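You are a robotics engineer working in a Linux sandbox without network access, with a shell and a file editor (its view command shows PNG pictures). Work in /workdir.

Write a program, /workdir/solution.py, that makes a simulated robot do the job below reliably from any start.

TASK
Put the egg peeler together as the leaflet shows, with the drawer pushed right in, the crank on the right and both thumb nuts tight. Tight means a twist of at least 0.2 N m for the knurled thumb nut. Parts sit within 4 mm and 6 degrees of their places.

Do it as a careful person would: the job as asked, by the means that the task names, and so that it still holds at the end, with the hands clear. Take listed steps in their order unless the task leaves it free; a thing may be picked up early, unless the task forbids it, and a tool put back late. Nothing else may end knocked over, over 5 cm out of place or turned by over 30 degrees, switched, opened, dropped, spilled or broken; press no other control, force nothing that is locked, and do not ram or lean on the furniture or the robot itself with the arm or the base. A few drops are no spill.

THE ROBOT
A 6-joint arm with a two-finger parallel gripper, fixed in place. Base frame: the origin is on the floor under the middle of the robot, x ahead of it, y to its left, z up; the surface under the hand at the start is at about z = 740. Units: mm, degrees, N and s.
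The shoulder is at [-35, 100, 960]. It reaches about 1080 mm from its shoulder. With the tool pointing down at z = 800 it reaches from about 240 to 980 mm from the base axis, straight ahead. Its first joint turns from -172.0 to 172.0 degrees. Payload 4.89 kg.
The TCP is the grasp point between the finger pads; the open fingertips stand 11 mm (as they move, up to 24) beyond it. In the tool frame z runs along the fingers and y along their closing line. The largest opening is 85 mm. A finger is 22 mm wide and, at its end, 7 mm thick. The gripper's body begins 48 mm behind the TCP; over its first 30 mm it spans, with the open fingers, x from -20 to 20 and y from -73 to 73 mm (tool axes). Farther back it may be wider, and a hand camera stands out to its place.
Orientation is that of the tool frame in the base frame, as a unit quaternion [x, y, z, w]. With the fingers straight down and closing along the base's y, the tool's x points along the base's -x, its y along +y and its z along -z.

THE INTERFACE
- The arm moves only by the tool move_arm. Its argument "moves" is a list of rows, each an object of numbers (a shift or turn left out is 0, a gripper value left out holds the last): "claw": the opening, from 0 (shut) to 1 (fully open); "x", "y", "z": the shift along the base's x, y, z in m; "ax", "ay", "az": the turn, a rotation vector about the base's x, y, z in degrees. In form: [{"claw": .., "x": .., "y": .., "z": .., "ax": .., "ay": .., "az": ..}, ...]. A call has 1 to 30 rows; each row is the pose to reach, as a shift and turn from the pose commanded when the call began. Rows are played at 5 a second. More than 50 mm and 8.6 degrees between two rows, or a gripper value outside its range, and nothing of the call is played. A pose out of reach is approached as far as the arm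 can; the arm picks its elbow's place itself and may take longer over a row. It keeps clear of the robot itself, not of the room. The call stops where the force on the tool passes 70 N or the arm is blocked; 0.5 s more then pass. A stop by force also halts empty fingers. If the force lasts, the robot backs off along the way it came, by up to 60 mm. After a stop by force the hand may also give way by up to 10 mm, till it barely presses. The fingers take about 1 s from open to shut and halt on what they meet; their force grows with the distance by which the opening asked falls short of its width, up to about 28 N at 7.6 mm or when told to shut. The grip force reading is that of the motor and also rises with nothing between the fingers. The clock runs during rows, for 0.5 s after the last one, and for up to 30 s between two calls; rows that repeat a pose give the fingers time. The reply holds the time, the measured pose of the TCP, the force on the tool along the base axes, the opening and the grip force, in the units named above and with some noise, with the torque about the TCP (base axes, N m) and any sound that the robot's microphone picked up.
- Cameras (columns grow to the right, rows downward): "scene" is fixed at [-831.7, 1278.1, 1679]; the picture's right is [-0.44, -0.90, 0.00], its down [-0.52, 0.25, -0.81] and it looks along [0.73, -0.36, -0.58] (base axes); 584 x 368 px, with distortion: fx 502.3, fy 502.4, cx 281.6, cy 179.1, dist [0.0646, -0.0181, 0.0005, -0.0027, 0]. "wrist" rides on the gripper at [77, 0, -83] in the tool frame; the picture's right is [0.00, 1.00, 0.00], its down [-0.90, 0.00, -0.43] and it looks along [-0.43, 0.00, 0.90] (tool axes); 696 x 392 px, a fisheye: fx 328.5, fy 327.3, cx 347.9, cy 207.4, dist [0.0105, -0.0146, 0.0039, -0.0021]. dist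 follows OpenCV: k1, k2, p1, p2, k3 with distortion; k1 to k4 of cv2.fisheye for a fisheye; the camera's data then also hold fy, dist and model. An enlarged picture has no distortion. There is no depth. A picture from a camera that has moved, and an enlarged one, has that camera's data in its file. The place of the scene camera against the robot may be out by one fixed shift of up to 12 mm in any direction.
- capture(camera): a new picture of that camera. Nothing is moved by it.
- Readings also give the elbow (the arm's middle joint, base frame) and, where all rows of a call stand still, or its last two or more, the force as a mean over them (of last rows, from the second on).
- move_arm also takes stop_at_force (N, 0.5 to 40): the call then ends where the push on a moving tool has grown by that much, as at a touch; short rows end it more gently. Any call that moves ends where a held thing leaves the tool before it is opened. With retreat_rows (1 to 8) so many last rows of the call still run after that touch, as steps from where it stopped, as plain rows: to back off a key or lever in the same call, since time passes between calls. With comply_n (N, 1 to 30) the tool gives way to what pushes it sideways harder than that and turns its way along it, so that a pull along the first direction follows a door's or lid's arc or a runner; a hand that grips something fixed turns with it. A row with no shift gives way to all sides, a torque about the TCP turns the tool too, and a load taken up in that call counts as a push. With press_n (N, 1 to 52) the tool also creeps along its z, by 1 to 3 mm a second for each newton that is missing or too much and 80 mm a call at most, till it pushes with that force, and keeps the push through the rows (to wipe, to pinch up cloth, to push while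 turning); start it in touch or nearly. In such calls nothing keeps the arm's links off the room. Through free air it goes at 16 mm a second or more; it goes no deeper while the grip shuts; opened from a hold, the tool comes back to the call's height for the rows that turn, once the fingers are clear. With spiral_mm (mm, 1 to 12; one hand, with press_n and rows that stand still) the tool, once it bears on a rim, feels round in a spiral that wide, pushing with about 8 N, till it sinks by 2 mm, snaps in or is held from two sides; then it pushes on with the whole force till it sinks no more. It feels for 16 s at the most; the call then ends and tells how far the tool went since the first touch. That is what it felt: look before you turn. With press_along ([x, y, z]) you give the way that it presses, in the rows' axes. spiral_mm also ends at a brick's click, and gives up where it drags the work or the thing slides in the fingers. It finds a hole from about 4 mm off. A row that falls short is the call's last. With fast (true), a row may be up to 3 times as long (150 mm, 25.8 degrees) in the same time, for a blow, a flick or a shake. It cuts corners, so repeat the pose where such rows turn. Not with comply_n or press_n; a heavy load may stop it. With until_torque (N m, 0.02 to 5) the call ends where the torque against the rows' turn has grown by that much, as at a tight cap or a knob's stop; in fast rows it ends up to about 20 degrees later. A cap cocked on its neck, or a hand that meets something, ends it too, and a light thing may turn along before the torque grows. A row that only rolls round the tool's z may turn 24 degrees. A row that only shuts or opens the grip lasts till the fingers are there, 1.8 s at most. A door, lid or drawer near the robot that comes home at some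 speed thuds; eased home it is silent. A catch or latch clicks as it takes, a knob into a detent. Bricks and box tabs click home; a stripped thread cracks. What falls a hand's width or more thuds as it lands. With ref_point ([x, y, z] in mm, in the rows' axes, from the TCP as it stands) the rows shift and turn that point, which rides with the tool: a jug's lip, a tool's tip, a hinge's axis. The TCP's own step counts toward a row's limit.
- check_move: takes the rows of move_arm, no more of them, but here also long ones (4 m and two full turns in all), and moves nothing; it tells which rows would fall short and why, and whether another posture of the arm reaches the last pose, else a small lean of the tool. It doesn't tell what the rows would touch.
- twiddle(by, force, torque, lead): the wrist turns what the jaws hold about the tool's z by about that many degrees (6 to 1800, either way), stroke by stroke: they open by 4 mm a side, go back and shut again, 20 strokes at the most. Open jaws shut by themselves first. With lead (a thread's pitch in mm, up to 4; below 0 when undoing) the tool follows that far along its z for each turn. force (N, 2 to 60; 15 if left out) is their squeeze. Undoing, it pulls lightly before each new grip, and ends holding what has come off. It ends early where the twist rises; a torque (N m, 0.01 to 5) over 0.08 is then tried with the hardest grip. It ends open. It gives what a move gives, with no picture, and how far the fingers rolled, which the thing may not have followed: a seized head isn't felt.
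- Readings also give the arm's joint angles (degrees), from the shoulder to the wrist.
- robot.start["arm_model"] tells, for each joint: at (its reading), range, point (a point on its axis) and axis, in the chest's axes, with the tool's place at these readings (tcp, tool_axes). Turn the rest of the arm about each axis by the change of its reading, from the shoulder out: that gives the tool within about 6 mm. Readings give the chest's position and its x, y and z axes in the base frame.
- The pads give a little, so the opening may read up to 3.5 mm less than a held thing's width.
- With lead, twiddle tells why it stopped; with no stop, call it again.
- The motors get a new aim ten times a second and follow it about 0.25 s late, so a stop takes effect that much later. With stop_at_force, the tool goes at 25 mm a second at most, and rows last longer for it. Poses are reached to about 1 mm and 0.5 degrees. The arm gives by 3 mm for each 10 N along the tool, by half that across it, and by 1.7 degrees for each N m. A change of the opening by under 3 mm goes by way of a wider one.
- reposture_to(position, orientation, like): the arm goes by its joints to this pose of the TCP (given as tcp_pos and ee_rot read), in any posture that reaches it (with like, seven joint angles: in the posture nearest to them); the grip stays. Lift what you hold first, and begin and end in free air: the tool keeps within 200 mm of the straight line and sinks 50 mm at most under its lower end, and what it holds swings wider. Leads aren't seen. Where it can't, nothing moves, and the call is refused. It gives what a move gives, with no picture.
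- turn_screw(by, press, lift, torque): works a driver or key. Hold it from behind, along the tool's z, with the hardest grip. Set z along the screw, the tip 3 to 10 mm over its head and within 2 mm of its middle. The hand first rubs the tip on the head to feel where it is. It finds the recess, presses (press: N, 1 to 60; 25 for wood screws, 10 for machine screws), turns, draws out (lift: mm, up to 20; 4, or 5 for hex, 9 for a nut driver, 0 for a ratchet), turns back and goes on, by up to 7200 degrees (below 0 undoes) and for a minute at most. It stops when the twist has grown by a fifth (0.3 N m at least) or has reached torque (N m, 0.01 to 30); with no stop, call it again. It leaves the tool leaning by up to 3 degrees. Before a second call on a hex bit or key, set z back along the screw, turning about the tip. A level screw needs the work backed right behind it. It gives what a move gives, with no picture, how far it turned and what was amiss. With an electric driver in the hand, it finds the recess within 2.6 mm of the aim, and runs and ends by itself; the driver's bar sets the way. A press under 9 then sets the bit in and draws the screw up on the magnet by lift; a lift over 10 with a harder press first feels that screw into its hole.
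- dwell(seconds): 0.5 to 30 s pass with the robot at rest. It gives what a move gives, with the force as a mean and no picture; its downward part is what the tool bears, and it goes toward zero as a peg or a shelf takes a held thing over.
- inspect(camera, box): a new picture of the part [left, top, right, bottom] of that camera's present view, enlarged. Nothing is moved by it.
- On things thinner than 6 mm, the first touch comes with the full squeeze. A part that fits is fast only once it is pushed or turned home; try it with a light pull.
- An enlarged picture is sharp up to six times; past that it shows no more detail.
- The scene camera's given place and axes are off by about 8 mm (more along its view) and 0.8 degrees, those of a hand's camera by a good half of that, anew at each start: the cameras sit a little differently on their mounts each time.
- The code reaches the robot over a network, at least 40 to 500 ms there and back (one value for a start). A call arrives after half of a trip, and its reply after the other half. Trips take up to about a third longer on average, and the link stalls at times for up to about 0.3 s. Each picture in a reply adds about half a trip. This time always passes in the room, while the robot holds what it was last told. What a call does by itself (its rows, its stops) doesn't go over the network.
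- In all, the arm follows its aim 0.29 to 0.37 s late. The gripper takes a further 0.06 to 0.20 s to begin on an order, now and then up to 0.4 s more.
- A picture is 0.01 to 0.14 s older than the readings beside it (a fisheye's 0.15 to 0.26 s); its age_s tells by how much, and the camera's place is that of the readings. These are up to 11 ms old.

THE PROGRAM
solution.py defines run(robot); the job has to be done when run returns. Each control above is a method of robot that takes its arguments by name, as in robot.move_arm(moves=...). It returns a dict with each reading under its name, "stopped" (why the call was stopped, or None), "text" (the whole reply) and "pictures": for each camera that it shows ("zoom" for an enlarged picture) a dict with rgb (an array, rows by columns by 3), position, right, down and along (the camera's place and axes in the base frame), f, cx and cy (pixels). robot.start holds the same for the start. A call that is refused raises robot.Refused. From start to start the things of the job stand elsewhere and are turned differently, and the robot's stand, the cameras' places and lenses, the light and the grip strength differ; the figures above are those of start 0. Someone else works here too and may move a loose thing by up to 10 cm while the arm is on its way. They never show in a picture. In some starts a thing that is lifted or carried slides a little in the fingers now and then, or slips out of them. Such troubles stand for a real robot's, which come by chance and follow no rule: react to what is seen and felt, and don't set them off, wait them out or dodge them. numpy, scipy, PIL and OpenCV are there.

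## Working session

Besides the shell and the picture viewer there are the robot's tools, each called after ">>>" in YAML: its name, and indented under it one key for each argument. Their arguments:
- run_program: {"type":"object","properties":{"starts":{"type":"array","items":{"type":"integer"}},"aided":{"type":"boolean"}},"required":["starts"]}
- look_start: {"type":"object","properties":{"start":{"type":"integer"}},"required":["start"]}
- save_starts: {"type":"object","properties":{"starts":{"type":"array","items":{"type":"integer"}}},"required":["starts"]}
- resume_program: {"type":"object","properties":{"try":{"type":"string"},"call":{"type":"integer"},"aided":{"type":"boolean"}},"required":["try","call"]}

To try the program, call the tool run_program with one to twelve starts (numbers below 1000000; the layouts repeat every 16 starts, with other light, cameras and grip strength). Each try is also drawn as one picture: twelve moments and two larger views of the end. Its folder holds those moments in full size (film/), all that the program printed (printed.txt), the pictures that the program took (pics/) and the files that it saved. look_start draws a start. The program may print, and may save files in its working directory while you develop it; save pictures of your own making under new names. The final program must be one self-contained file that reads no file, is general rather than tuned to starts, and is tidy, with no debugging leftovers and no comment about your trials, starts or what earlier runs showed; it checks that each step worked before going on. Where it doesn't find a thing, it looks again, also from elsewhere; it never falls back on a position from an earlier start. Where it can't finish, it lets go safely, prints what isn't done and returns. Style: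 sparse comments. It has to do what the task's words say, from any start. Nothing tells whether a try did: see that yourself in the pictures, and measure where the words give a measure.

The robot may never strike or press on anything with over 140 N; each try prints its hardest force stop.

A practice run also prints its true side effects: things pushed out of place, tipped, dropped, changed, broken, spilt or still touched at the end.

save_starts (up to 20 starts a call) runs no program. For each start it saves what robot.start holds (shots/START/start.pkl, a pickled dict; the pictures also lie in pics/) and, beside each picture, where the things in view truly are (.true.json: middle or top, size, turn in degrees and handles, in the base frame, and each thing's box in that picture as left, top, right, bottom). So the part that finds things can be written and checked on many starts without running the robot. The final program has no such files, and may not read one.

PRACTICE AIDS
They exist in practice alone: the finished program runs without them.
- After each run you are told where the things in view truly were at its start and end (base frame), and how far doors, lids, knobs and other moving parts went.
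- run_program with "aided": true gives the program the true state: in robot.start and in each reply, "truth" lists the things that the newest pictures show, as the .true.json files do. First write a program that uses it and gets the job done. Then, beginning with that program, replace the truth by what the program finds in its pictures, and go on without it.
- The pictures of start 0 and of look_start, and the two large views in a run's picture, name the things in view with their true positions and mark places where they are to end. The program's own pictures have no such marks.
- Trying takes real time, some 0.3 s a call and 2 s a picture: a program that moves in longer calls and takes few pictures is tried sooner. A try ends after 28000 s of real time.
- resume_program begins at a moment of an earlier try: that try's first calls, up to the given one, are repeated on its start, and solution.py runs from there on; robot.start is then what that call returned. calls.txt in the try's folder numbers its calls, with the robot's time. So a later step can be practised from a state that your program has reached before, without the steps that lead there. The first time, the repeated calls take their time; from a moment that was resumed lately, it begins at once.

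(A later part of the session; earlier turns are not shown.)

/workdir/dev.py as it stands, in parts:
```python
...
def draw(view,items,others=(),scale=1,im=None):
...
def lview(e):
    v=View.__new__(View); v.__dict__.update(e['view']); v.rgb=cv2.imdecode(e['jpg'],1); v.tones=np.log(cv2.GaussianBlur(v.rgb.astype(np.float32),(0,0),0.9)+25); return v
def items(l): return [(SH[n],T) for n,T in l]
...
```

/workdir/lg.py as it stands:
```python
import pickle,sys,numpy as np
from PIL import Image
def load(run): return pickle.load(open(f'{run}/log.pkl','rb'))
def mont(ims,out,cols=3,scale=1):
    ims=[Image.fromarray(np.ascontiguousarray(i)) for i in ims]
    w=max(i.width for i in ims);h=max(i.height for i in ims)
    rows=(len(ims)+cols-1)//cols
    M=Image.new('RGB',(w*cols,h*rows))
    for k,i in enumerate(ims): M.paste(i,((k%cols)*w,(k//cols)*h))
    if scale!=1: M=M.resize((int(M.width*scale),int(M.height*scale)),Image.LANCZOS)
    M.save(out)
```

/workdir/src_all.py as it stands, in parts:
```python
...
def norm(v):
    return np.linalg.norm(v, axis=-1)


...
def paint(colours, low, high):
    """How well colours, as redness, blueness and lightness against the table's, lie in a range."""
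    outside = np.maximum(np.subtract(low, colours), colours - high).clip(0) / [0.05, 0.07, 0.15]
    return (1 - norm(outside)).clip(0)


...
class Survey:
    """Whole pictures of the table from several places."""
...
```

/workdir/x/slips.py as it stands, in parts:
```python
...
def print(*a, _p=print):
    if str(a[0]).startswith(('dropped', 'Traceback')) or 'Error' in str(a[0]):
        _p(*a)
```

>>> run_program:
  starts: [33,54,47,35,36,40,42,46]
  aided: true

```text
start 33: the program ran to its end; ended at 3070 s after 943 calls; force stops 0; side effects: none; picture: runs/032_start33/film.png
truly, at the start (base frame, mm): egg peeler frame middle [427.0, 731.0, 817.0], turned 104.0 degrees; shell drawer middle [288.0, 546.0, 757.0], turned -33.0 degrees; rubber roller middle [124.0, 780.0, 761.0], turned 44.0 degrees; rubber roller middle [168.0, 734.0, 761.0], turned 44.0 degrees; feed spiral with crank middle [19.0, 872.0, 752.0], turned 45.0 degrees; bearing bar middle [364.0, 417.0, 748.0], turned -46.0 degrees; bearing bar middle [443.0, 423.0, 748.0], turned -47.0 degrees; copper spray pipe middle [521.0, 370.0, 790.0], turned 62.0 degrees; water funnel middle [659.0, 685.0, 773.0], turned 140.0 degrees; splash guard middle [602.0, 326.0, 783.0], turned 62.0 degrees; knurled thumb nut middle [431.0, 486.0, 747.0], turned -26.0 degrees; knurled thumb nut middle [512.0, 508.0, 747.0], turned -164.0 degrees
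truly, at the end (base frame, mm): egg peeler frame middle [395.0, 745.0, 817.0], turned 21.0 degrees; shell drawer middle [400.0, 735.0, 765.0], turned 21.0 degrees; rubber roller middle [389.0, 761.0, 825.0], turned 21.0 degrees; rubber roller middle [400.0, 730.0, 825.0], turned 21.0 degrees; feed spiral with crank middle [226.0, 669.0, 805.0], turned 21.0 degrees; bearing bar middle [289.0, 705.0, 891.0], turned 23.0 degrees; bearing bar middle [499.0, 785.0, 873.0], turned 21.0 degrees; copper spray pipe middle [521.0, 370.0, 790.0], turned 62.0 degrees; water funnel middle [659.0, 685.0, 773.0], turned 140.0 degrees; splash guard middle [380.0, 700.0, 821.0], turned 73.0 degrees; knurled thumb nut middle [519.0, 734.0, 888.0], turned -44.0 degrees; knurled thumb nut middle [512.0, 508.0, 747.0], turned -164.0 degrees; funnel block middle [552.0, 551.0, 750.0], turned -45.0 degrees; roller rest middle [146.0, 757.0, 749.0], turned -46.0 degrees; drying stand middle [561.0, 349.0, 752.0], turned -28.0 degrees; leaflet middle [371.0, 1131.0, 873.0], turned -46.0 degrees
        ~~~~~~~~~~~^^^^^^^
  File "solution.py", line 2258, in persist
    left = place(home)
  File "solution.py", line 2200, in funnel
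    off = apply(dict(self.bench.fitted)[PIPE], HUB_TOP * Z)[1]
                ~~~~~~~~~~~~~~~~~~~~~~~^^^^^^
KeyError: <<run_path>.Shape object at 0x7f51a2b42030>

start 54: the program ran to its end; ended at 2294 s after 659 calls; force stops 0; side effects: none; picture: runs/032_start54/film.png
truly, at the start (base frame, mm): egg peeler frame middle [332.0, 728.0, 817.0], turned -89.0 degrees; shell drawer middle [48.0, 613.0, 757.0], turned 138.0 degrees; rubber roller middle [-54.0, 811.0, 761.0], turned 42.0 degrees; rubber roller middle [-11.0, 763.0, 761.0], turned 42.0 degrees; feed spiral with crank middle [-115.0, 912.0, 752.0], turned 33.0 degrees; bearing bar middle [237.0, 523.0, 748.0], turned -59.0 degrees; bearing bar middle [265.0, 419.0, 748.0], turned -36.0 degrees; copper spray pipe middle [449.0, 410.0, 790.0], turned 49.0 degrees; water funnel middle [440.0, 517.0, 778.0], turned -24.0 degrees; splash guard middle [518.0, 350.0, 783.0], turned 49.0 degrees; knurled thumb nut middle [320.0, 498.0, 747.0], turned -38.0 degrees; knurled thumb nut middle [386.0, 434.0, 747.0], turned -64.0 degrees; drying stand middle [483.0, 380.0, 752.0], turned -41.0 degrees; funnel block middle [440.0, 517.0, 750.0], turned -24.0 degrees
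truly, at the end (base frame, mm): egg peeler frame middle [332.0, 728.0, 817.0], turned -89.0 degrees; shell drawer middle [321.0, 729.0, 765.0], turned -89.0 degrees; rubber roller middle [349.0, 728.0, 825.0], turned 91.0 degrees; rubber roller middle [315.0, 728.0, 825.0], turned 91.0 degrees; feed spiral with crank middle [135.0, 715.0, 796.0], turned -8.0 degrees; bearing bar middle [334.0, 616.0, 873.0], turned -89.0 degrees; bearing bar middle [330.0, 841.0, 873.0], turned -89.0 degrees; copper spray pipe middle [332.0, 728.0, 910.0], turned 91.0 degrees; water funnel middle [332.0, 728.0, 971.0], turned -16.0 degrees; splash guard middle [481.0, 519.0, 746.0], turned 56.0 degrees; knurled thumb nut middle [275.0, 839.0, 888.0], turned -47.0 degrees; knurled thumb nut middle [279.0, 616.0, 888.0], turned -134.0 degrees
dropped ['feed spiral', 'splash guard'] failed ['feed spiral', 'splash guard']

start 47: the program ran to its end; ended at 1542 s after 438 calls; force stops 0; side effects: none; picture: runs/032_start47/film.png
truly, at the start (base frame, mm): egg peeler frame middle [361.0, 650.0, 817.0], turned 119.0 degrees; shell drawer middle [114.0, 543.0, 757.0], turned -49.0 degrees; rubber roller middle [18.0, 767.0, 761.0], turned 33.0 degrees; rubber roller middle [200.0, 758.0, 755.0], turned -137.0 degrees; feed spiral with crank middle [-82.0, 864.0, 752.0], turned 57.0 degrees; bearing bar middle [264.0, 390.0, 748.0], turned -117.0 degrees; bearing bar middle [367.0, 291.0, 748.0], turned 143.0 degrees; copper spray pipe middle [557.0, 404.0, 790.0], turned 47.0 degrees; water funnel middle [576.0, 685.0, 773.0], turned 81.0 degrees; splash guard middle [624.0, 341.0, 783.0], turned 47.0 degrees; knurled thumb nut middle [305.0, 458.0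, 747.0], turned -85.0 degrees; knurled thumb nut middle [455.0, 394.0, 747.0], turned -20.0 degrees; drying stand middle [590.0, 373.0, 752.0], turned -43.0 degrees
truly, at the end (base frame, mm): egg peeler frame middle [302.0, 680.0, 817.0], turned 45.0 degrees; shell drawer middle [310.0, 673.0, 765.0], turned 45.0 degrees; rubber roller middle [314.0, 669.0, 825.0], turned 45.0 degrees; rubber roller middle [291.0, 693.0, 825.0], turned -135.0 degrees; feed spiral with crank middle [295.0, 722.0, 833.0], turned 45.0 degrees; bearing bar middle [381.0, 760.0, 873.0], turned 45.0 degrees; bearing bar middle [224.0, 602.0, 873.0], turned -135.0 degrees; copper spray pipe middle [303.0, 681.0, 909.0], turned -135.0 degrees; water funnel middle [303.0, 681.0, 971.0], turned 96.0 degrees; splash guard middle [331.0, 653.0, 873.0], turned -135.0 degrees; knurled thumb nut middle [262.0, 562.0, 888.0], turned -95.0 degrees; knurled thumb nut middle [420.0, 721.0, 888.0], turned 12.0 degrees
dropped ['splash guard'] failed []

start 35: the program ran to its end; ended at 1751 s after 544 calls; force stops 0; side effects: ep pipe was dropped, not set down; ep spiral was dropped, not set down; ep guard was dropped, not set down; picture: runs/032_start35/film.png
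truly, at the start (base frame, mm): egg peeler frame middle [406.0, 815.0, 817.0], turned -44.0 degrees; shell drawer middle [231.0, 594.0, 757.0], turned -39.0 degrees; rubber roller middle [68.0, 828.0, 761.0], turned 72.0 degrees; rubber roller middle [313.0, 699.0, 755.0], turned 132.0 degrees; feed spiral with crank middle [-28.0, 930.0, 752.0], turned 38.0 degrees; bearing bar middle [348.0, 468.0, 748.0], turned 129.0 degrees; bearing bar middle [394.0, 388.0, 748.0], turned -31.0 degrees; copper spray pipe middle [583.0, 471.0, 790.0], turned 47.0 degrees; water funnel middle [592.0, 809.0, 773.0], turned 142.0 degrees; splash guard middle [651.0, 409.0, 783.0], turned 47.0 degrees; knurled thumb nut middle [509.0, 672.0, 747.0], turned 21.0 degrees; knurled thumb nut middle [426.0, 533.0, 747.0], turned -36.0 degrees; roller rest middle [98.0, 818.0, 749.0], turned -18.0 degrees; funnel block middle [516.0, 587.0, 750.0], turned -45.0 degrees
truly, at the end (base frame, mm): egg peeler frame middle [325.0, 761.0, 817.0], turned -30.0 degrees; shell drawer middle [320.0, 751.0, 765.0], turned -30.0 degrees; rubber roller middle [317.0, 747.0, 825.0], turned 150.0 degrees; rubber roller middle [333.0, 775.0, 825.0], turned 150.0 degrees; feed spiral with crank middle [363.0, 779.0, 833.0], turned -30.0 degrees; bearing bar middle [229.0, 815.0, 873.0], turned 151.0 degrees; bearing bar middle [423.0, 706.0, 873.0], turned -30.0 degrees; copper spray pipe middle [326.0, 761.0, 909.0], turned 151.0 degrees; water funnel middle [326.0, 761.0, 971.0], turned 143.0 degrees; splash guard middle [304.0, 727.0, 873.0], turned -30.0 degrees; knurled thumb nut middle [396.0, 658.0, 888.0], turned -20.0 degrees; knurled thumb nut middle [201.0, 768.0, 888.0], turned -44.0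 degrees
dropped ['drawer', 'feed spiral', 'splash guard', 'spray pipe'] failed []

start 36: the program ran to its end; ended at 2911 s after 758 calls; force stops 0; side effects: none; picture: runs/032_start36/film.png
truly, at the start (base frame, mm): egg peeler frame middle [748.0, 383.0, 817.0], turned 48.0 degrees; shell drawer middle [527.0, 450.0, 757.0], turned -90.0 degrees; rubber roller middle [575.0, 742.0, 761.0], turned -9.0 degrees; rubber roller middle [565.0, 678.0, 761.0], turned -9.0 degrees; feed spiral with crank middle [579.0, 857.0, 752.0], turned 0.0 degrees; bearing bar middle [426.0, 409.0, 748.0], turned -4.0 degrees; bearing bar middle [499.0, 169.0, 748.0], turned -76.0 degrees; copper spray pipe middle [704.0, 85.0, 790.0], turned 7.0 degrees; water funnel middle [777.0, 191.0, 778.0], turned -103.0 degrees; splash guard middle [715.0, -6.0, 783.0], turned 7.0 degrees; knurled thumb nut middle [605.0, 214.0, 747.0], turned -18.0 degrees; knurled thumb nut middle [657.0, 174.0, 747.0], turned 84.0 degrees; drying stand middle [710.0, 40.0, 752.0], turned -83.0 degrees; funnel block middle [777.0, 191.0, 750.0], turned -103.0 degrees
truly, at the end (base frame, mm): egg peeler frame middle [749.0, 407.0, 817.0], turned -49.0 degrees; shell drawer middle [529.0, 369.0, 757.0], turned -57.0 degrees; rubber roller middle [762.0, 419.0, 825.0], turned -49.0 degrees; rubber roller middle [737.0, 397.0, 825.0], turned -49.0 degrees; feed spiral with crank middle [791.0, 411.0, 833.0], turned -49.0 degrees; bearing bar middle [823.0, 323.0, 873.0], turned 131.0 degrees; bearing bar middle [676.0, 492.0, 873.0], turned -49.0 degrees; copper spray pipe middle [750.0, 407.0, 909.0], turned -49.0 degrees; water funnel middle [749.0, 408.0, 971.0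], turned -93.0 degrees; splash guard middle [719.0, 381.0, 873.0], turned 131.0 degrees; knurled thumb nut middle [781.0, 287.0, 888.0], turned -18.0 degrees; knurled thumb nut middle [634.0, 456.0, 888.0], turned 94.0 degrees
dropped ['drawer', 'splash guard'] failed ['drawer']

start 40: the program ran to its end; ended at 1223 s after 418 calls; force stops 0; side effects: none; picture: runs/032_start40/film.png
truly, at the start (base frame, mm): egg peeler frame middle [733.0, 422.0, 817.0], turned 9.0 degrees; shell drawer middle [452.0, 462.0, 757.0], turned -90.0 degrees; rubber roller middle [613.0, 703.0, 761.0], turned -19.0 degrees; rubber roller middle [592.0, 643.0, 761.0], turned -19.0 degrees; feed spiral with crank middle [566.0, 850.0, 752.0], turned 8.0 degrees; bearing bar middle [457.0, 299.0, 748.0], turned 127.0 degrees; bearing bar middle [602.0, -15.0, 748.0], turned -76.0 degrees; copper spray pipe middle [581.0, 135.0, 790.0], turned -1.0 degrees; water funnel middle [594.0, 266.0, 773.0], turned 7.0 degrees; splash guard middle [580.0, 43.0, 783.0], turned -1.0 degrees; knurled thumb nut middle [744.0, 277.0, 747.0], turned 57.0 degrees; knurled thumb nut middle [867.0, 246.0, 747.0], turned -117.0 degrees
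truly, at the end (base frame, mm): egg peeler frame middle [716.0, 443.0, 817.0], turned -80.0 degrees; shell drawer middle [705.0, 441.0, 765.0], turned -80.0 degrees; rubber roller middle [733.0, 446.0, 825.0], turned 100.0 degrees; rubber roller middle [699.0, 440.0, 825.0], turned 100.0 degrees; feed spiral with crank middle [763.0, 426.0, 833.0], turned -80.0 degrees; bearing bar middle [697.0, 553.0, 873.0], turned 100.0 degrees; bearing bar middle [734.0, 332.0, 873.0], turned -80.0 degrees; copper spray pipe middle [715.0, 443.0, 909.0], turned -80.0 degrees; water funnel middle [715.0, 442.0, 971.0], turned 17.0 degrees; splash guard middle [677.0, 433.0, 873.0], turned -80.0 degrees; knurled thumb nut middle [681.0, 323.0, 888.0], turned -18.0 degrees; knurled thumb nut middle [643.0, 544.0, 888.0], turned -150.0 degrees
dropped ['splash guard'] failed []

start 42: the program ran to its end; ended at 4014 s after 1131 calls; force stops 0; side effects: none; picture: runs/032_start42/film.png
truly, at the start (base frame, mm): egg peeler frame middle [450.0, 803.0, 817.0], turned -134.0 degrees; shell drawer middle [287.0, 645.0, 757.0], turned -47.0 degrees; rubber roller middle [73.0, 793.0, 761.0], turned 70.0 degrees; rubber roller middle [133.0, 770.0, 761.0], turned 70.0 degrees; feed spiral with crank middle [15.0, 941.0, 752.0], turned 57.0 degrees; bearing bar middle [245.0, 519.0, 748.0], turned 35.0 degrees; bearing bar middle [733.0, 385.0, 748.0], turned -63.0 degrees; copper spray pipe middle [603.0, 501.0, 790.0], turned 46.0 degrees; water funnel middle [563.0, 700.0, 773.0], turned 52.0 degrees; splash guard middle [669.0, 437.0, 783.0], turned 46.0 degrees; knurled thumb nut middle [490.0, 605.0, 747.0], turned 179.0 degrees; knurled thumb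 nut middle [458.0, 642.0, 747.0], turned 59.0 degrees
truly, at the end (base frame, mm): egg peeler frame middle [459.0, 736.0, 817.0], turned -58.0 degrees; shell drawer middle [449.0, 731.0, 765.0], turned -58.0 degrees; rubber roller middle [472.0, 746.0, 825.0], turned 122.0 degrees; rubber roller middle [444.0, 727.0, 825.0], turned 122.0 degrees; feed spiral with crank middle [509.0, 737.0, 833.0], turned -58.0 degrees; bearing bar middle [517.0, 640.0, 873.0], turned -58.0 degrees; bearing bar middle [399.0, 830.0, 873.0], turned -58.0 degrees; copper spray pipe middle [458.0, 736.0, 909.0], turned 122.0 degrees; water funnel middle [459.0, 735.0, 971.0], turned 95.0 degrees; splash guard middle [424.0, 716.0, 873.0], turned -58.0 degrees; knurled thumb nut middle [471.0, 612.0, 888.0], turned -10.0 degrees; knurled thumb nut middle [353.0, 802.0, 888.0], turned -24.0 degrees
dropped ['feed spiral', 'right nut', 'splash guard'] failed []

start 46: the program ran to its end; ended at 1403 s after 445 calls; force stops 0; side effects: none; picture: runs/032_start46/film.png
truly, at the start (base frame, mm): egg peeler frame middle [331.0, 700.0, 817.0], turned -47.0 degrees; shell drawer middle [168.0, 562.0, 757.0], turned -50.0 degrees; rubber roller middle [63.0, 818.0, 761.0], turned 62.0 degrees; rubber roller middle [119.0, 787.0, 761.0], turned 62.0 degrees; feed spiral with crank middle [-55.0, 898.0, 752.0], turned 33.0 degrees; bearing bar middle [559.0, 758.0, 748.0], turned -137.0 degrees; bearing bar middle [307.0, 398.0, 748.0], turned 131.0 degrees; copper spray pipe middle [493.0, 349.0, 790.0], turned 45.0 degrees; water funnel middle [366.0, 360.0, 773.0], turned -146.0 degrees; splash guard middle [558.0, 284.0, 783.0], turned 45.0 degrees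; knurled thumb nut middle [415.0, 478.0, 747.0], turned 66.0 degrees; knurled thumb nut middle [386.0, 524.0, 747.0], turned -172.0 degrees; funnel block middle [516.0, 516.0, 750.0], turned -45.0 degrees
truly, at the end (base frame, mm): egg peeler frame middle [331.0, 700.0, 817.0], turned -47.0 degrees; shell drawer middle [322.0, 692.0, 765.0], turned -47.0 degrees; rubber roller middle [343.0, 711.0, 825.0], turned 133.0 degrees; rubber roller middle [318.0, 688.0, 825.0], turned 133.0 degrees; feed spiral with crank middle [373.0, 705.0, 833.0], turned -47.0 degrees; bearing bar middle [254.0, 782.0, 873.0], turned 133.0 degrees; bearing bar middle [407.0, 617.0, 873.0], turned 133.0 degrees; copper spray pipe middle [331.0, 699.0, 910.0], turned -47.0 degrees; water funnel middle [331.0, 699.0, 971.0], turned -118.0 degrees; splash guard middle [303.0, 670.0, 873.0], turned -47.0 degrees; knurled thumb nut middle [214.0, 744.0, 888.0], turned 36.0 degrees; knurled thumb nut middle [367.0, 580.0, 888.0], turned 162.0 degrees
dropped ['splash guard'] failed []
```

```bash
cd /workdir; for s in 33 54; do echo == $s; sed -n '/STEP feed spiral/,/FAILED/p' runs/032_start$s/log.txt | grep -v -E "also|follow|loose|frame <|seek wide|second" | cut -c1-190 | head -42; done
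```

```text
== 33
 164  437.5 STEP feed spiral
 164  437.5 take feed spiral 0.66 0 [45.53  0.12 -3.98] [21.33  0.   -2.  ]
 166  444.6 spot feed spiral <0.55 n436> [ 1.   -0.21  0.   -1.52 -0.01  0.38] #20
 168  449.6 descend None [ 0.33  0.3   0.05  0.04 -0.01  0.23] [-0.2  0.7  0.5]
 169  451.4 grip 29.70 29.60 20.90 [ 0.05 -0.02  0.39]
 170  454.0 lifted 29.70 [ 0.06 -0.13 -1.56] [ 0.01 -0.01 -0.02]
 172  460.2 DROPPED feed spiral 12 [340.  727.1 954.4]
 172  460.2 TROUBLE it slipped out of the fingers 
 208  557.5 seek close feed spiral <0.19 n1926> -0.03 [340.09 730.53 940.97] [ 0.04 -0.11  0.99] #21
 217  583.5 seek close feed spiral <0.24 n568> -0.03 [596.56 505.1  752.35] [-0.05  0.07  1.  ] #25
 245  666.8 seek close feed spiral <0.12 n664> -0.02 [387.06 828.08 742.74] [-0.02 -0.04 -1.  ] #29
 254  692.6 seek close feed spiral <0.21 n554> -0.04 [586.99 513.35 748.59] [-0.08  0.16  0.98] #33
 282  778.2 seek close feed spiral <0.19 n1929> -0.03 [339.54 731.36 940.79] [ 0.04 -0.16  0.99] #37
 291  803.8 seek close feed spiral <0.23 n547> -0.03 [591.36 509.38 754.44] [-0.06  0.06  1.  ] #41
 291  803.8 STEP feed spiral
 291  803.8 FAILED feed spiral
== 54
  99  229.7 STEP feed spiral
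  99  229.7 take feed spiral 1.34 0 [-146.61    0.09  -12.03] [91.07  0.   -3.99]
 102  242.0 spot feed spiral <0.49 n451> [ 1.25  1.82 -0.   -0.25 -0.    0.49] #15
 104  247.1 descend None [-1.51  0.16 -0.51  0.06 -0.17 -0.14] [ 0.   0.1 -0.1]
 105  248.8 grip 30.00 29.60 27.10 [-0.06  0.09  0.11]
 106  251.4 lifted 30.00 [-0.4   0.3  -1.65] [ 0.02 -0.03 -0.01]
 107  255.9 SOUND thud
 108  258.1 DROPPED feed spiral 14 [155.3 725.2 958.3]
 108  258.1 TROUBLE it slipped out of the fingers 
 143  355.3 seek close feed spiral <0.06 n163> -0.02 [409.46 820.37 750.16] [ 0.11  0.   -0.99] #16
 171  439.9 seek close feed spiral <0.06 n177> -0.02 [404.62 818.71 748.48] [ 0.03  0.02 -1.  ] #20
 199  527.6 seek close feed spiral <0.06 n211> -0.03 [399.53 818.58 758.42] [ 0.28  0.01 -0.96] #24
 199  527.6 STEP feed spiral
 199  527.6 FAILED feed spiral
```

```bash
cd /workdir; echo == 54 guard; sed -n '/STEP splash guard/,/FAILED/p' runs/032_start54/log.txt | grep -v -E "also|follow|loose|frame <|seek wide|second" | cut -c1-190 | head -30;  echo == 36; sed -n '/STEP drawer/,/FAILED/p' runs/032_start36/log.txt | grep -v -E "also|follow|loose|frame <|seek wide|second|sunk" | cut -c1-190 | sed -n '/DROPPED/,$p' | head -50
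```

```text
== 54 guard
 300 1032.3 STEP splash guard
 300 1032.3 take splash guard 0.06 0 [49.35  0.   -0.05] [91.06  0.    0.01]
 302 1035.9 spot splash guard <0.92 n191> [ 0.87  0.49 -0.    0.    0.    0.11] #48
 304 1041.0 descend None [-0.65 -1.18 -0.52  0.2  -0.    0.02] [-1.2  0.9  0.2]
 305 1042.8 grip 4.30 3.60 23.40 [-0.33  0.44 -0.34]
 306 1045.3 lifted 4.30 [-0.02  0.05 -0.67] [ 0.02  0.01 -0.02]
 307 1048.3 SOUND thud
 308 1050.2 DROPPED splash guard 6 [424.9 494.4 998.8]
 308 1050.2 TROUBLE it slipped out of the fingers 
 344 1145.1 seek close splash guard <0.64 n757> 0.21 [448.05 465.26 754.96] [-0.83  0.52  0.21] #49
 353 1183.6 seek close splash guard <0.67 n773> 0.22 [448.04 465.77 754.91] [-0.83  0.52  0.21] #53
 353 1183.6 STEP splash guard
 353 1183.6 clear 254.46 173.96 water funnel 2
 353 1183.6 aside water funnel 0.31 0 52.60 0.01 0.00 [0. 0. 1.] [533.7  669.89 738.47]
 355 1212.1 spot water funnel <0.91 n160> [ 0.08  0.24  0.    0.   -0.   -0.  ] #57
 357 1217.0 descend None [-0.19 -1.2   0.13 -0.1  -0.07 -0.  ] [ 0.  -0.3 -0.1]
 358 1218.8 grip 51.90 52.60 26.20 [-0.1   0.07  0.02]
 359 1221.3 lifted 51.80 [ 0.09  0.14 -0.06] [ 0.06  0.01 -0.02]
 361 1224.1 held water funnel <0.80 n145> [-0.32 -0.05  0.   -0.07 -0.36 -0.  ] #58
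 365 1234.8 sunk False [ 0.99 -0.36 19.3 ] [ 0.03 -0.39  0.18] [-0.36  0.78  0.2 ] [-0.01  0.04  0.04]
 366 1237.9 sunk False [-0.71 -0.96 12.8 ] [ 0.03 -0.39  0.18] [-0.33  0.91  0.03] [-0.01  0.06 -0.  ]
 367 1240.7 sunk False [0.29 0.24 6.  ] [ 0.03 -0.39  0.18] [-0.36  0.73  0.42] [-0.01  0.01  0.03]
 368 1242.7 sunk False [-0.61  0.04 -0.  ] [ 0.03 -0.39  0.18] [0.05 0.55 2.69] [0.02 0.01 0.02]
 370 1246.0 clear 168.96 173.96 water funnel 1
 370 1246.0 slide 168.96 57.36 2 [37.53 59.09  0.  ]
 373 1261.4 pressed [ 0.   0.2 -0.1] [ 0.1  -1.22 -3.17  0.03  0.11  0.1 ]
 374 1267.2 dragged [-0.8  0.1  0.1] [ 0.13 68.78 -3.27  0.03  0.11  0.1 ]
 383 1284.9 seek close splash guard <0.65 n840> 0.25 [457.   480.96 754.8 ] [-0.82  0.53  0.21] #59
 383 1284.9 clear 171.73 176.73 water funnel 1
 383 1284.9 slide 171.73 79.91 1 [11.93 18.48  0.  ]
== 36
  63  179.3 DROPPED shell drawer 4 [509.4 390.8 940.2]
  63  179.3 TROUBLE it slipped out of the fingers 
  99  284.0 seek close shell drawer <0.69 n1232> 0.35 [488.74 394.45 774.93] [ 0.11 -0.01  0.99] #1
 108  339.9 seek close bearing bar <0.82 n360> 0.11 [578.65 725.45 741.22] [-0.14 -0.87 -0.47] #5
 117  391.2 seek close bearing bar <0.84 n406> 0.13 [578.06 725.52 740.68] [-0.14 -0.87 -0.48] #9
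 126  438.9 seek close bearing bar <0.43 n735> 0.07 [486.15 189.73 766.91] [ 0.21 -0.85  0.48] #13
 126  438.9 STEP drawer
 126  438.9 plan 0.00 [] []
 126  438.9 aside shell drawer 1.17 0 24.50 6.47 0.00 [0. 0. 1.] [532.19 370.92 739.62]
 129  475.2 spot shell drawer <0.64 n292> [ 0.36  0.15 -0.   -0.    0.   -0.35] #17
 131  480.7 descend None [-0.71 -0.32 -0.13  0.07 -0.02 -0.21] [ 0.1 -0.1  0.3]
 132  483.1 grip 3.00 24.50 35.80 [-0.02 -0.07  0.11]
 132  483.1 TROUBLE the fingers missed the shell drawer 
 169  592.8 seek close bearing bar <0.82 n348> 0.13 [578.45 725.61 740.9 ] [-0.14 -0.87 -0.48] #18
 178  645.7 seek close bearing bar <0.84 n351> 0.11 [575.71 726.12 740.87] [-0.14 -0.86 -0.49] #22
 187  694.7 seek close bearing bar <0.43 n717> 0.07 [493.   189.64 765.19] [ 0.19 -0.8   0.57] #26
 196  746.2 seek close shell drawer <0.64 n1225> 0.29 [497.6  400.03 774.26] [0.1 0.  1. ] #30
 196  746.2 STEP drawer
 196  746.2 plan 0.01 [] []
 196  746.2 aside shell drawer 1.67 10 24.50 8.61 10.00 [0. 0. 1.] [532.19 370.92 739.62]
 199  777.4 spot shell drawer <0.66 n299> [-0.04  0.16 -0.   -0.   -0.    0.09] #34
 201  783.0 descend None [ 0.42 -0.09 -0.14 -0.08 -0.19 -0.21] [ 0.   0.  -0.4]
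 202  785.3 grip 2.60 24.50 36.10 [-0.05  0.06 -0.06]
 202  785.3 TROUBLE the fingers missed the shell drawer 
 239  897.1 seek close bearing bar <0.82 n343> 0.12 [575.11 725.87 741.02] [-0.14 -0.88 -0.46] #35
 248  949.5 seek close bearing bar <0.46 n881> 0.10 [567.21 868.87 753.39] [ 0.01 -0.56  0.83] #39
 257  997.6 seek close bearing bar <0.50 n605> 0.09 [495.83 180.46 754.63] [ 0.15 -0.61  0.78] #43
 266 1049.0 seek close shell drawer <0.73 n1232> 0.37 [507.46 404.62 773.56] [ 0.1 -0.   1. ] #47
 266 1049.0 STEP drawer
 266 1049.0 plan 0.10 [] []
 266 1049.0 aside shell drawer 1.86 10 24.50 8.37 10.00 [0. 0. 1.] [544.19 358.92 739.62]
 269 1079.8 spot shell drawer <0.73 n298> [-0.03  0.09 -0.   -0.    0.   -0.2 ] #51
 271 1085.4 descend None [-0.53  0.   -0.24  0.15  0.18 -0.11] [ 0.6 -0.3 -0.3]
 272 1087.8 grip 2.70 24.50 35.70 [0.23 0.02 0.08]
 272 1087.8 TROUBLE the fingers missed the shell drawer 
 309 1197.2 seek close bearing bar <0.82 n326> 0.10 [568.09 726.93 741.76] [-0.14 -0.87 -0.47] #52
 318 1251.6 seek close bearing bar <0.82 n332> 0.12 [576.   726.09 740.68] [-0.14 -0.86 -0.49] #56
 327 1301.6 seek close bearing bar <0.62 n734> 0.12 [426.19 408.47 747.75] [-0.02  0.    1.  ] #60
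 336 1354.2 seek close shell drawer <0.63 n1236> 0.29 [516.76 409.74 772.79] [ 0.07 -0.02  1.  ] #64
 336 1354.2 STEP drawer
 336 1354.2 plan 0.19 [] []
 336 1354.2 aside shell drawer 2.35 -20 24.50 17.18 20.00 [0. 0. 1.] [544.19 358.92 739.62]
 338 1381.5 spot shell drawer <0.57 n282> [-0.28  1.12  0.    0.    0.    0.4 ] #68
 340 1387.1 descend None [ 0.63  0.35 -0.51 -0.02  0.11 -0.19] [-0.4 -0.7 -0.7]
 341 1389.4 grip 2.80 24.50 36.20 [ 0.11  0.   -0.23]
 341 1389.4 TROUBLE the fingers missed the shell drawer 
 341 1389.4 FAILED drawer
```

```bash
cd /workdir; python - <<'EOF'
from dev import *
ims=[]
for s,ks in ((33,(22,23)),(54,(17,50,51)),(36,(2,3,17))):
    L=load(f'runs/032_start{s}')
    for j in ks:
        e=L[j]; ims.append(cv2.resize(draw(lview(e),items(e['draw']) if s==36 else []),(520,400)))
mont(ims,'v/a.png',4,0.85)
EOF
```

```text
(no output)
```

View /workdir/v/a.png

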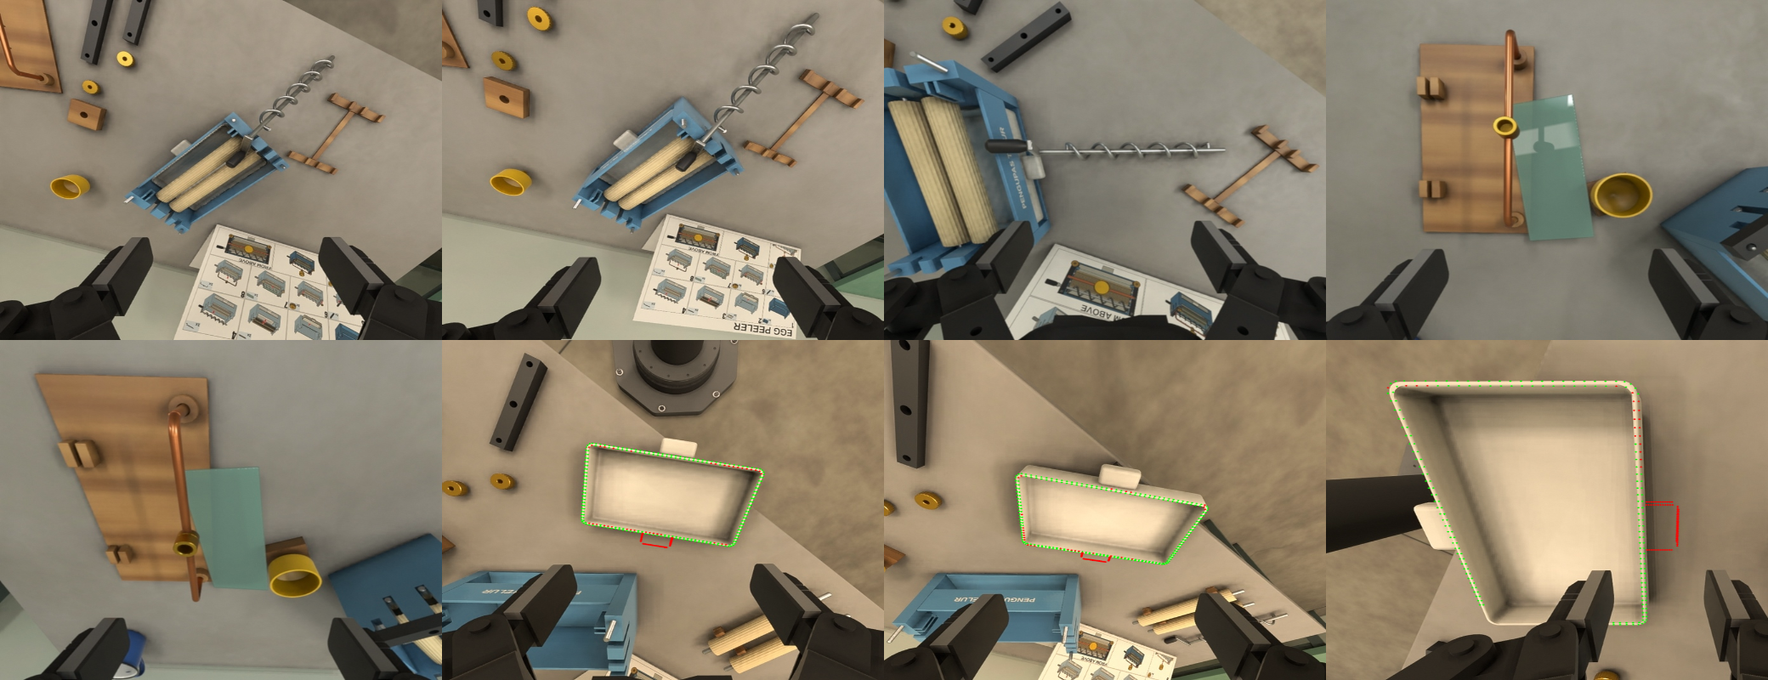

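```bash
cd /workdir; sed -n 1,275p src/d_find.py; grep -n "def spiral_shape" -A22 src/b_shapes.py; sed -n '/^def levelled/,/^$/p' src/b_shapes.py
```

```text
# ---------------------------------------------------------------- finding things on the table

class Grid:
    def __init__(self, points, margin, cell):
        points = np.asarray(points)[..., :2].reshape(-1, 2)
        self.cell, self.low = cell, points.min(0) - margin
        self.size = np.ceil((points.max(0) + margin - self.low) / cell).astype(int)
        self.xy = self.low + cell * np.stack(np.indices(self.size), -1)

    def level(self, z):
        return np.dstack([self.xy, np.full(self.size, z)])

    def index(self, points):
        i = np.rint((np.asarray(points)[..., :2] - self.low) / self.cell).astype(int).clip(0, self.size - 1)
        return i[..., 0], i[..., 1]

    def hull(self, points):
        mask = np.zeros(self.size, np.uint8)
        cells = np.rint((np.asarray(points)[:, :2] - self.low) / self.cell).astype(np.int32)
        return cv2.fillConvexPoly(mask, cv2.convexHull(cells[:, ::-1].copy()), 1) > 0

    def distance(self, mask):
        return ndimage.distance_transform_edt(~mask) * self.cell


def areas(mask):
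    """For each cell of the mask, the size of its connected patch."""
    labels, _ = ndimage.label(mask)
    return np.bincount(labels.ravel())[labels] * mask


def disc(radius):
    return norm(np.stack(np.indices((2 * radius + 1,) * 2), -1) - radius) <= radius + 0.3


def rectangle(x, y):
    return np.array([(a, b, 0.0) for a, b in itertools.product(x, y)])


def footprint(shape, T, margin=0.0):
    low, high = (shape.points - shape.radii[:, None]).min(0), (shape.points + shape.radii[:, None]).max(0)
    for a, b, _ in shape.rods:
        low, high = np.min([low, a, b], 0), np.max([high, a, b], 0)
    return apply(T, list(itertools.product(*zip(low - margin, high + margin))))


def tints(image):
    return np.dstack([image[..., 0] - image[..., 1], image[..., 2] - image[..., 1], image.mean(2)])


def paint(colours, low, high):
    """How well colours, as redness, blueness and lightness against the table's, lie in a range."""
    outside = np.maximum(np.subtract(low, colours), colours - high).clip(0) / [0.05, 0.07, 0.15]
    return (1 - norm(outside)).clip(0)


BLUE = (-0.5, 0.13, -0.7), (-0.18, 0.33, 0.4)
WHITE = (-0.06, -0.05, 0.17), (0.04, 0.1, 1.0)
CREAM = (0.01, -0.26, 0.0), (0.12, -0.12, 0.8)
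DARK = (-0.08, -0.04, -1.6), (0.04, 0.1, -0.25)
BRASS = (-0.02, -1.3, -1.0), (0.28, -0.38, 0.7)
GREEN = (-0.4, -0.2, -0.6), (-0.07, 0.03, 0.4)
COPPER = (0.22, -0.6, -0.9), (0.6, -0.15, 0.3)
WOOD = (0.12, -0.45, -1.0), (0.4, -0.13, 0.5)
GREY = (-0.035, -0.06, -0.45), (0.06, 0.04, 0.6)


class Kind:
    """A sort of part: the heights and rolls at which it rests, and the level and spots by which it is found."""

    def __init__(self, shape, count, heights, level, colour, spots, period=180, least=0.25, rolls=(0,)):
        self.shape, self.count, self.heights, self.level = shape, count, heights, level
        self.colour, self.spots, self.period, self.least = colour, np.array(spots, float), period, least
        self.rests = [pose(z=np.mean(heights), roll=roll) for roll in rolls]
        self.on_table = pose(z=heights[0] * (shape in (ROLLER, SPIRAL)), roll=rolls[0])


def spots_along(xs, y, z):
    return [(x, y, z) for x in xs]


def spots_round(radius, z):
    return [radius * direction(a) + z * Z for a in range(0, 360, 45)]


HANDLE_SPOTS = spots_along((-30, -10, 0, 10, 30), -74, 28)
KINDS = {kind.shape: kind for kind in (
    Kind(FUNNEL, 1, (0, 5), 68.5, BRASS, spots_round(20, 66), 0),
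    Kind(DRAWER, 1, (0,), 33.6, WHITE, spots_along((-50, 0, 50), -15, 30) + spots_along((-50, 0, 50), 15, 30)),
    Kind(ROLLER, 2, (15, 21.3), 18, CREAM, spots_along(range(-80, 81, 20), 0, 8)),
    Kind(PIPE, 1, (6,), 74.3, COPPER, spots_along((-90, -60, -30, 30, 60, 90), 0, 68.3)),
    Kind(GUARD, 1, (6,), 81, GREEN, spots_along(range(-80, 81, 20), 0, 55)),
    Kind(BAR, 2, (0,), 16, DARK, spots_along((-40, -27, -14, 14, 27, 40), 0, 14), least=0.4),
    Kind(SPIRAL, 1, (15.5,), 15, DARK, spots_along((144, 151, 158), -CRANK, 0), 360, rolls=(8, 172)),
    Kind(NUT, 2, (0,), 14.7, BRASS, spots_round(8, 14), 0, 0.45))}


class Survey:
    """Whole pictures of the table from several places."""

    def __init__(self, views, table, middle):
        self.views, self.table, self.colours, self.clear = views, table, [], []
        for view in views:
            uv = np.stack(np.indices(view.rgb.shape[:2])[::-1], -1)
            far = view.on_level(uv[::4, ::4], table)
            hand = view.hidden(far.reshape(-1, 3)).reshape(far.shape[:2])
            clear = view.inside(uv) & ~ndimage.binary_dilation(hand).repeat(4, 0).repeat(4, 1)[:len(uv), :uv.shape[1]]
            colours = tints(view.tones)
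            seen = clear[::4, ::4]
            near = norm(far - middle)[seen]
            grey = colours[::4, ::4][seen][near <= max(400, np.percentile(near, 15))]
            self.colours.append(colours - np.median(grey, 0))
            self.clear.append(clear.astype(np.float32))

    def mask(self, points):
        for view, clear in zip(self.views, self.clear):
            uv = view.project(points).clip(-2000, 2000).astype(np.int32)
            cv2.fillConvexPoly(clear, cv2.convexHull(uv), 0)

    def layers(self, points):
        """Each picture's colours at the points, with how well it sees them."""
        for view, colours, clear in zip(self.views, self.colours, self.clear):
            uv = view.project(points)
            yield sample(colours, uv), sample(clear, uv) * (400 / norm(points - view.eye).clip(300)) ** 4

    def share(self, points, colour):
        good, total = 0.0, 0.02
        for colours, weight in self.layers(points):
            good, total = good + weight * paint(colours, *colour), total + weight
        return good / total

    def edges(self, grid, z):
        """Edges that lie on a level, as complex numbers of twice their normal's angle."""
        field, total = 0.0, 0.1
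        for colours, weight in self.layers(grid.level(z)):
            gx, gy = np.gradient(colours * [1.3, 0.8, 1.0], axis=(0, 1))
            square = ((gx + 1j * gy) ** 2).sum(2)
            weight = ndimage.minimum_filter(weight, 3)
            field, total = field + weight * square / (np.abs(square) + 0.04 ** 2), total + weight
        return (field / total).astype(np.complex64)

    def guesses(self, kind, grid, allowed, number):
        """The poses at which the part's outline from above best meets the edges and colours."""
        field = self.edges(grid, self.table + kind.level) * allowed
        height = apply(kind.rests[0], kind.spots)[:, 2].mean()
        colour = self.share(grid.level(self.table + height), kind.colour).astype(np.float32) * allowed
        maps = [np.ascontiguousarray(m) for m in (field.real, field.imag, colour)]
        best, which, poses = np.full(grid.size, -1.0, np.float32), np.zeros(grid.size, int), []
        for rest in kind.rests:
            points, tangents, _ = kind.shape.outline(apply(inv(rest), (1, 1, 3000)))
            level = (np.abs(apply(rest, points)[:, 2] - kind.level) < 15) & (np.abs(tangents @ rest[2, :3]) < 0.6)
            points, tangents = points[level], tangents[level]
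            size = norm(points[:, :2]).max()
            half = int(size / grid.cell) + 3
            if not poses:
                shape = [fft.next_fast_len(n + half, True) for n in grid.size]
                maps = fft.rfft2(maps, shape)
            for yaw in np.arange(0, kind.period or 1e-3, np.degrees(1.4 * grid.cell / size)):
                T, stamp = pose(yaw=yaw) @ rest, np.zeros((3, *shape), np.float32)
                angle = 2 * np.arctan2(*(tangents @ T[1::-1, :3].T).T)
                for layer, where, values in zip(stamp, (points, points, kind.spots),
                                                (-np.cos(angle), -np.sin(angle), 0.3)):
                    np.add.at(layer, tuple(-np.rint(apply(T, where)[:, :2] / grid.cell).astype(int).T),
                              values / len(where))
                score = fft.irfft2((maps * fft.rfft2(stamp)).sum(0), shape)[:grid.size[0], :grid.size[1]]
                which[score > best] = len(poses)
                best = np.maximum(best, score)
                poses.append(T)
        for _ in range(number):
            at = np.unravel_index(best.argmax(), best.shape)
            yield pose(*grid.xy[at], self.table) @ poses[which[at]]
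            best[norm(grid.xy - grid.xy[at]) < 18] = -1

    def find(self, kind, grid, allowed, others=(), spare=2):
        """Fits of that sort of part, the likeliest first, each with its merit."""
        found = []
        for T in self.guesses(kind, grid, allowed, spare + kind.count):
            views = [view for view, clear in zip(self.views, self.clear) if sample(clear, view.project(T[None, None, :3, 3]))]
            views = sorted(views, key=lambda view: norm(view.eye - T[:3, 3]))[:4]
            if kind.shape is DRAWER:
                T = max(T, T @ pose(yaw=180), key=lambda T: self.contrast(apply(T, HANDLE_SPOTS)))
            T = scan(kind.shape, T, views, (15, 4, 3, 0, 0, 2 * bool(kind.period)), (1.5, 1, 3, 1, 1, 1), others)
            T = refine(kind.shape, T, views, (3, 3, 3, 0.1, 0.1, 2), others, (1.5, 1.0)).T
            T[2, 3] = min(np.add(kind.heights, self.table), key=lambda z: abs(T[2, 3] + 1 - z))
            fit = refine(kind.shape, T, views, (3, 3, 0, 0.1, 0.1, 2), others, (1.0, 0.7))
            fit.merit = fit.support * (0.4 + 0.6 * self.share(apply(fit.T, kind.spots)[None], kind.colour).mean())
            found.append(fit)
        return sorted(found, key=lambda fit: -fit.merit)

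    def parts(self, wanted, grid, allowed, others=()):
        """The (shape, pose) of the wanted shapes that are seen."""
        found, allowed = [], allowed.copy()
        for shape, kind in KINDS.items():
            left = wanted.count(shape)
            for fit in self.find(kind, grid, allowed, [*others, *found]) if left else ():
                if left and fit.merit > kind.least and allowed[grid.index(fit.T[:3, 3])]:
                    found.append((shape, fit.T))
                    allowed &= ~grid.hull(footprint(shape, fit.T, 4))
                    left -= 1
        return found

    def seeds(self, kind, grid, others):
        """Points that the pictures agree to have the part's colour, away from known parts."""
        cells = np.vstack([grid.level(self.table + z)[::2, ::2] for z in range(2, 200, 4)])
        votes, seen = np.sum([(paint(colours, *kind.colour) * (weight > 0), weight > 0)
                              for colours, weight in self.layers(cells)], 0)
        seeds = cells[votes > np.maximum(1.7, 0.75 * seen)]
        for shape, T in others:
            distance, nearest = KDTree(apply(T, shape.points)).query(seeds)
            seeds = seeds[distance > shape.radii[nearest] + (0 if shape is FRAME else 12 if shape is kind.shape else 8)]
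        return seeds

    def tumbles(self, kind, seeds, number=16):
        """Poses, any way up, at which the part's edges meet edges of its colour: a random search from the seeds."""
        shape, random, fields = kind.shape, np.random.default_rng(0), []
        for colours, clear in zip(self.colours, self.clear):
            own = paint(colours, *kind.colour)
            gy, gx = np.gradient(np.dstack([colours, own]), axis=(0, 1))
            square = ((gx + 1j * gy) ** 2).sum(2)
            square *= ndimage.maximum_filter(own, 5) * clear / (np.abs(square) + 0.06 ** 2)
            fields.append(np.dstack([square.real, square.imag]).astype(np.float32))
        some = random.permutation(np.r_[:len(shape.points), np.flatnonzero(shape.radii)])[:70]
        points, flanks = shape.points[some] - middle(shape), (shape.radii[some] * random.choice([-1, 1], len(some)))[:, None]
        size, R = norm(points).max(), Rotation.random(4000, random_state=0).as_matrix()
        centres = random.choice(seeds, len(R)) - np.einsum('nij,nj->ni', R, random.choice(points, len(R)))

        def merit(R, centres):
            world, tangents = points @ R.transpose(0, 2, 1) + centres[:, None], shape.tangents[some] @ R.transpose(0, 2, 1)
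            total = -0.01 * (self.table - 3 - world[..., 2].min(1)).clip(0)
            for view, field in zip(self.views, soft):
                normals = np.cross(tangents, unit(world - view.eye))
                (u, v), (a, b) = (normals @ view.T[:3, :2]).T, sample(field, view.project(world + flanks * unit(normals))).T
                total += (a * (u * u - v * v) + 2 * b * u * v).mean(0)
            return total
        for blur in np.geomspace(0.06 * size + 1.5, 1.2, 4):
            soft = [cv2.GaussianBlur(field, (0, 0), blur * view.focal[0] / norm(view.eye - seeds.mean(0)))
                    for view, field in zip(self.views, fields)]
            best = merit(R, centres)
            for step in np.tile([2 * blur, blur, 0.5 * blur], 9):
                turned = Rotation.from_rotvec(random.normal(0, 1.3 * step / size, centres.shape)).as_matrix() @ R
                shifted = centres + random.normal(0, 0.7 * step, centres.shape)
                score = merit(turned, shifted)
                better = score > best
                R[better], centres[better], best[better] = turned[better], shifted[better], score[better]
            order = np.argsort(-best)
            bins = np.rint(np.c_[centres / (0.25 * size), 2 * R[:, :, 2], 2 * R[:, :, 0] * bool(kind.period)])[order]
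            order = order[np.sort(np.unique(bins, axis=0, return_index=True)[1])][:len(R) // 3]
            R, centres = R[order], centres[order]
        turns = Rotation.from_matrix(R[:number]).as_rotvec(degrees=True)
        return [twist(np.r_[centre, turn]) @ pose(*-middle(shape)) for centre, turn in zip(centres, turns)]

    def seek(self, kind, centre, radius, others, hints=()):
        """The best fit of a part that may have fallen within the radius."""
        shape = kind.shape
        grid = Grid([centre], radius + norm(shape.points - middle(shape)).max(), 3)
        allowed = ~np.any([grid.hull(footprint(*thing)) for thing in others], 0)
        guesses = [*hints, *(fit.T for fit in self.find(kind, grid, allowed, others, 1))]
        seeds = self.seeds(kind, grid, others)
        if len(seeds) and shape is not SPIRAL:
            rolls = {NUT: (0, 180), BAR: (0, 90)}.get(shape, (0,))
            guesses += [rolled_over(shape, T, roll) for T in self.tumbles(kind, seeds) for roll in rolls]
        fits = [settle(shape, T, self.views, others) for T in guesses]
        for fit in fits:
            colour = self.share(apply(fit.T, kind.spots)[None], kind.colour).mean()
            fit.merit = (fit.support - 0.3) * (0.2 + 0.8 * colour) * fit.count / len(shape.points) / len(self.views)
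            points = apply(fit.T, shape.points)
            afloat = points[:, 2].min() > self.table + 26 and allowed[grid.index(points)].all()
            if afloat or any(other is shape and norm(apply(T - fit.T, middle(shape))) < 14 for other, T in others):
                fit.merit = -1.0
        self.fits = fits  #dev
        return max(fits, key=lambda fit: fit.merit)

    def bare(self, grid):
        """Where some picture shows a wide stretch of smooth grey table."""
163:def spiral_shape():
164-    """The shaft lies along x with the crank at +x; the crank's arm points along -y."""
165-    s = Shape('feed spiral')
166-    s.rod((-118.5, 0, 0), (124.5, 0, 0), 3.5, 3)
167-    s.ring(-118.5 * X, 3.5, (Y, Z))
168-    x, rate, radius = np.arange(-91, 92, 1.5), 2 * np.pi / 37.2, 13.4
169-    t = x * rate + 1.62
170-    s.curve(np.c_[x, radius * np.cos(t), radius * np.sin(t)],
171-            np.c_[np.ones_like(x), -radius * rate * np.sin(t), radius * rate * np.cos(t)], 1.65)
172-    s.block((124.5, 128), (-51.5, 6.5), (-6.5, 6.5), 3)
173-    s.rod((138, -CRANK, 0), (164, -CRANK, 0), 8.7, 1.5)
174-    return s
175-
176-
177-def bar_shape():
178-    s = Shape('bearing bar', step=3.0)
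179-    s.block((-65, 65), (-9, 9), (0, 16))
180-    for x, z in itertools.product((-POST_Y, 0, POST_Y), (0, 16)):
181-        s.ring(np.array([x, 0, z]), 3.6 if x else 4.4, step=1)
182-    return s
183-
184-
185-def nut_shape():
def levelled(shape, T):
    """The shape at T in level axes through its middle, with the pose of these axes."""
    axes = pose(*apply(T, middle(shape)), heading(T))
    return Turned(shape, inv(axes) @ T), axes
```

```bash
cd /workdir; cat > t31.py <<'EOF'
from dev import *
METAL=(-0.06,-0.08,-2),(0.08,0.08,2)
ims=[]
for s,k in ((33,21),(54,16)):
    L=load(f'runs/032_start{s}'); views=[lview(L[k+i]) for i in range(4)]
    t=[t for t in L[k]['truth'].values() if 'spiral' in t['name']]; print(t[0]['centre'] if t else None)
    sv=Survey(views,739.5,np.r_[t[0]['centre'][:2],739.5])
    for view,colours,clear in zip(sv.views,sv.colours,sv.clear):
        e=np.hypot(*np.gradient(colours[...,2])); sc=view.focal[0]/norm(view.eye-t[0]['centre'])
        plain=ndimage.minimum_filter(paint(colours,*METAL),7)
        b=cv2.GaussianBlur((e*e/(e*e+0.03**2)*plain*clear).astype(np.float32),(0,0),5*sc)
        print(view.rgb.shape,round(sc,2),b.max())
        ims.append(cv2.resize(np.dstack([(b*400).clip(0,255),view.rgb[...,1]//2,plain*100]).astype(np.uint8),(440,340)))
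mont(ims,'v/a.png',4,1)
EOF
python t31.py
```

```text
[230.0, 662.0, 806.0]
(696, 696, 3) 0.85 0.8432057
(696, 696, 3) 0.87 0.86593676
(696, 696, 3) 0.98 0.86478156
(696, 696, 3) 0.83 0.87666893
[136.0, 714.0, 796.0]
(696, 696, 3) 1.24 0.8529474
(696, 696, 3) 1.3 0.8173357
(696, 696, 3) 1.16 0.84342283
(696, 696, 3) 1.1 0.80939776
```

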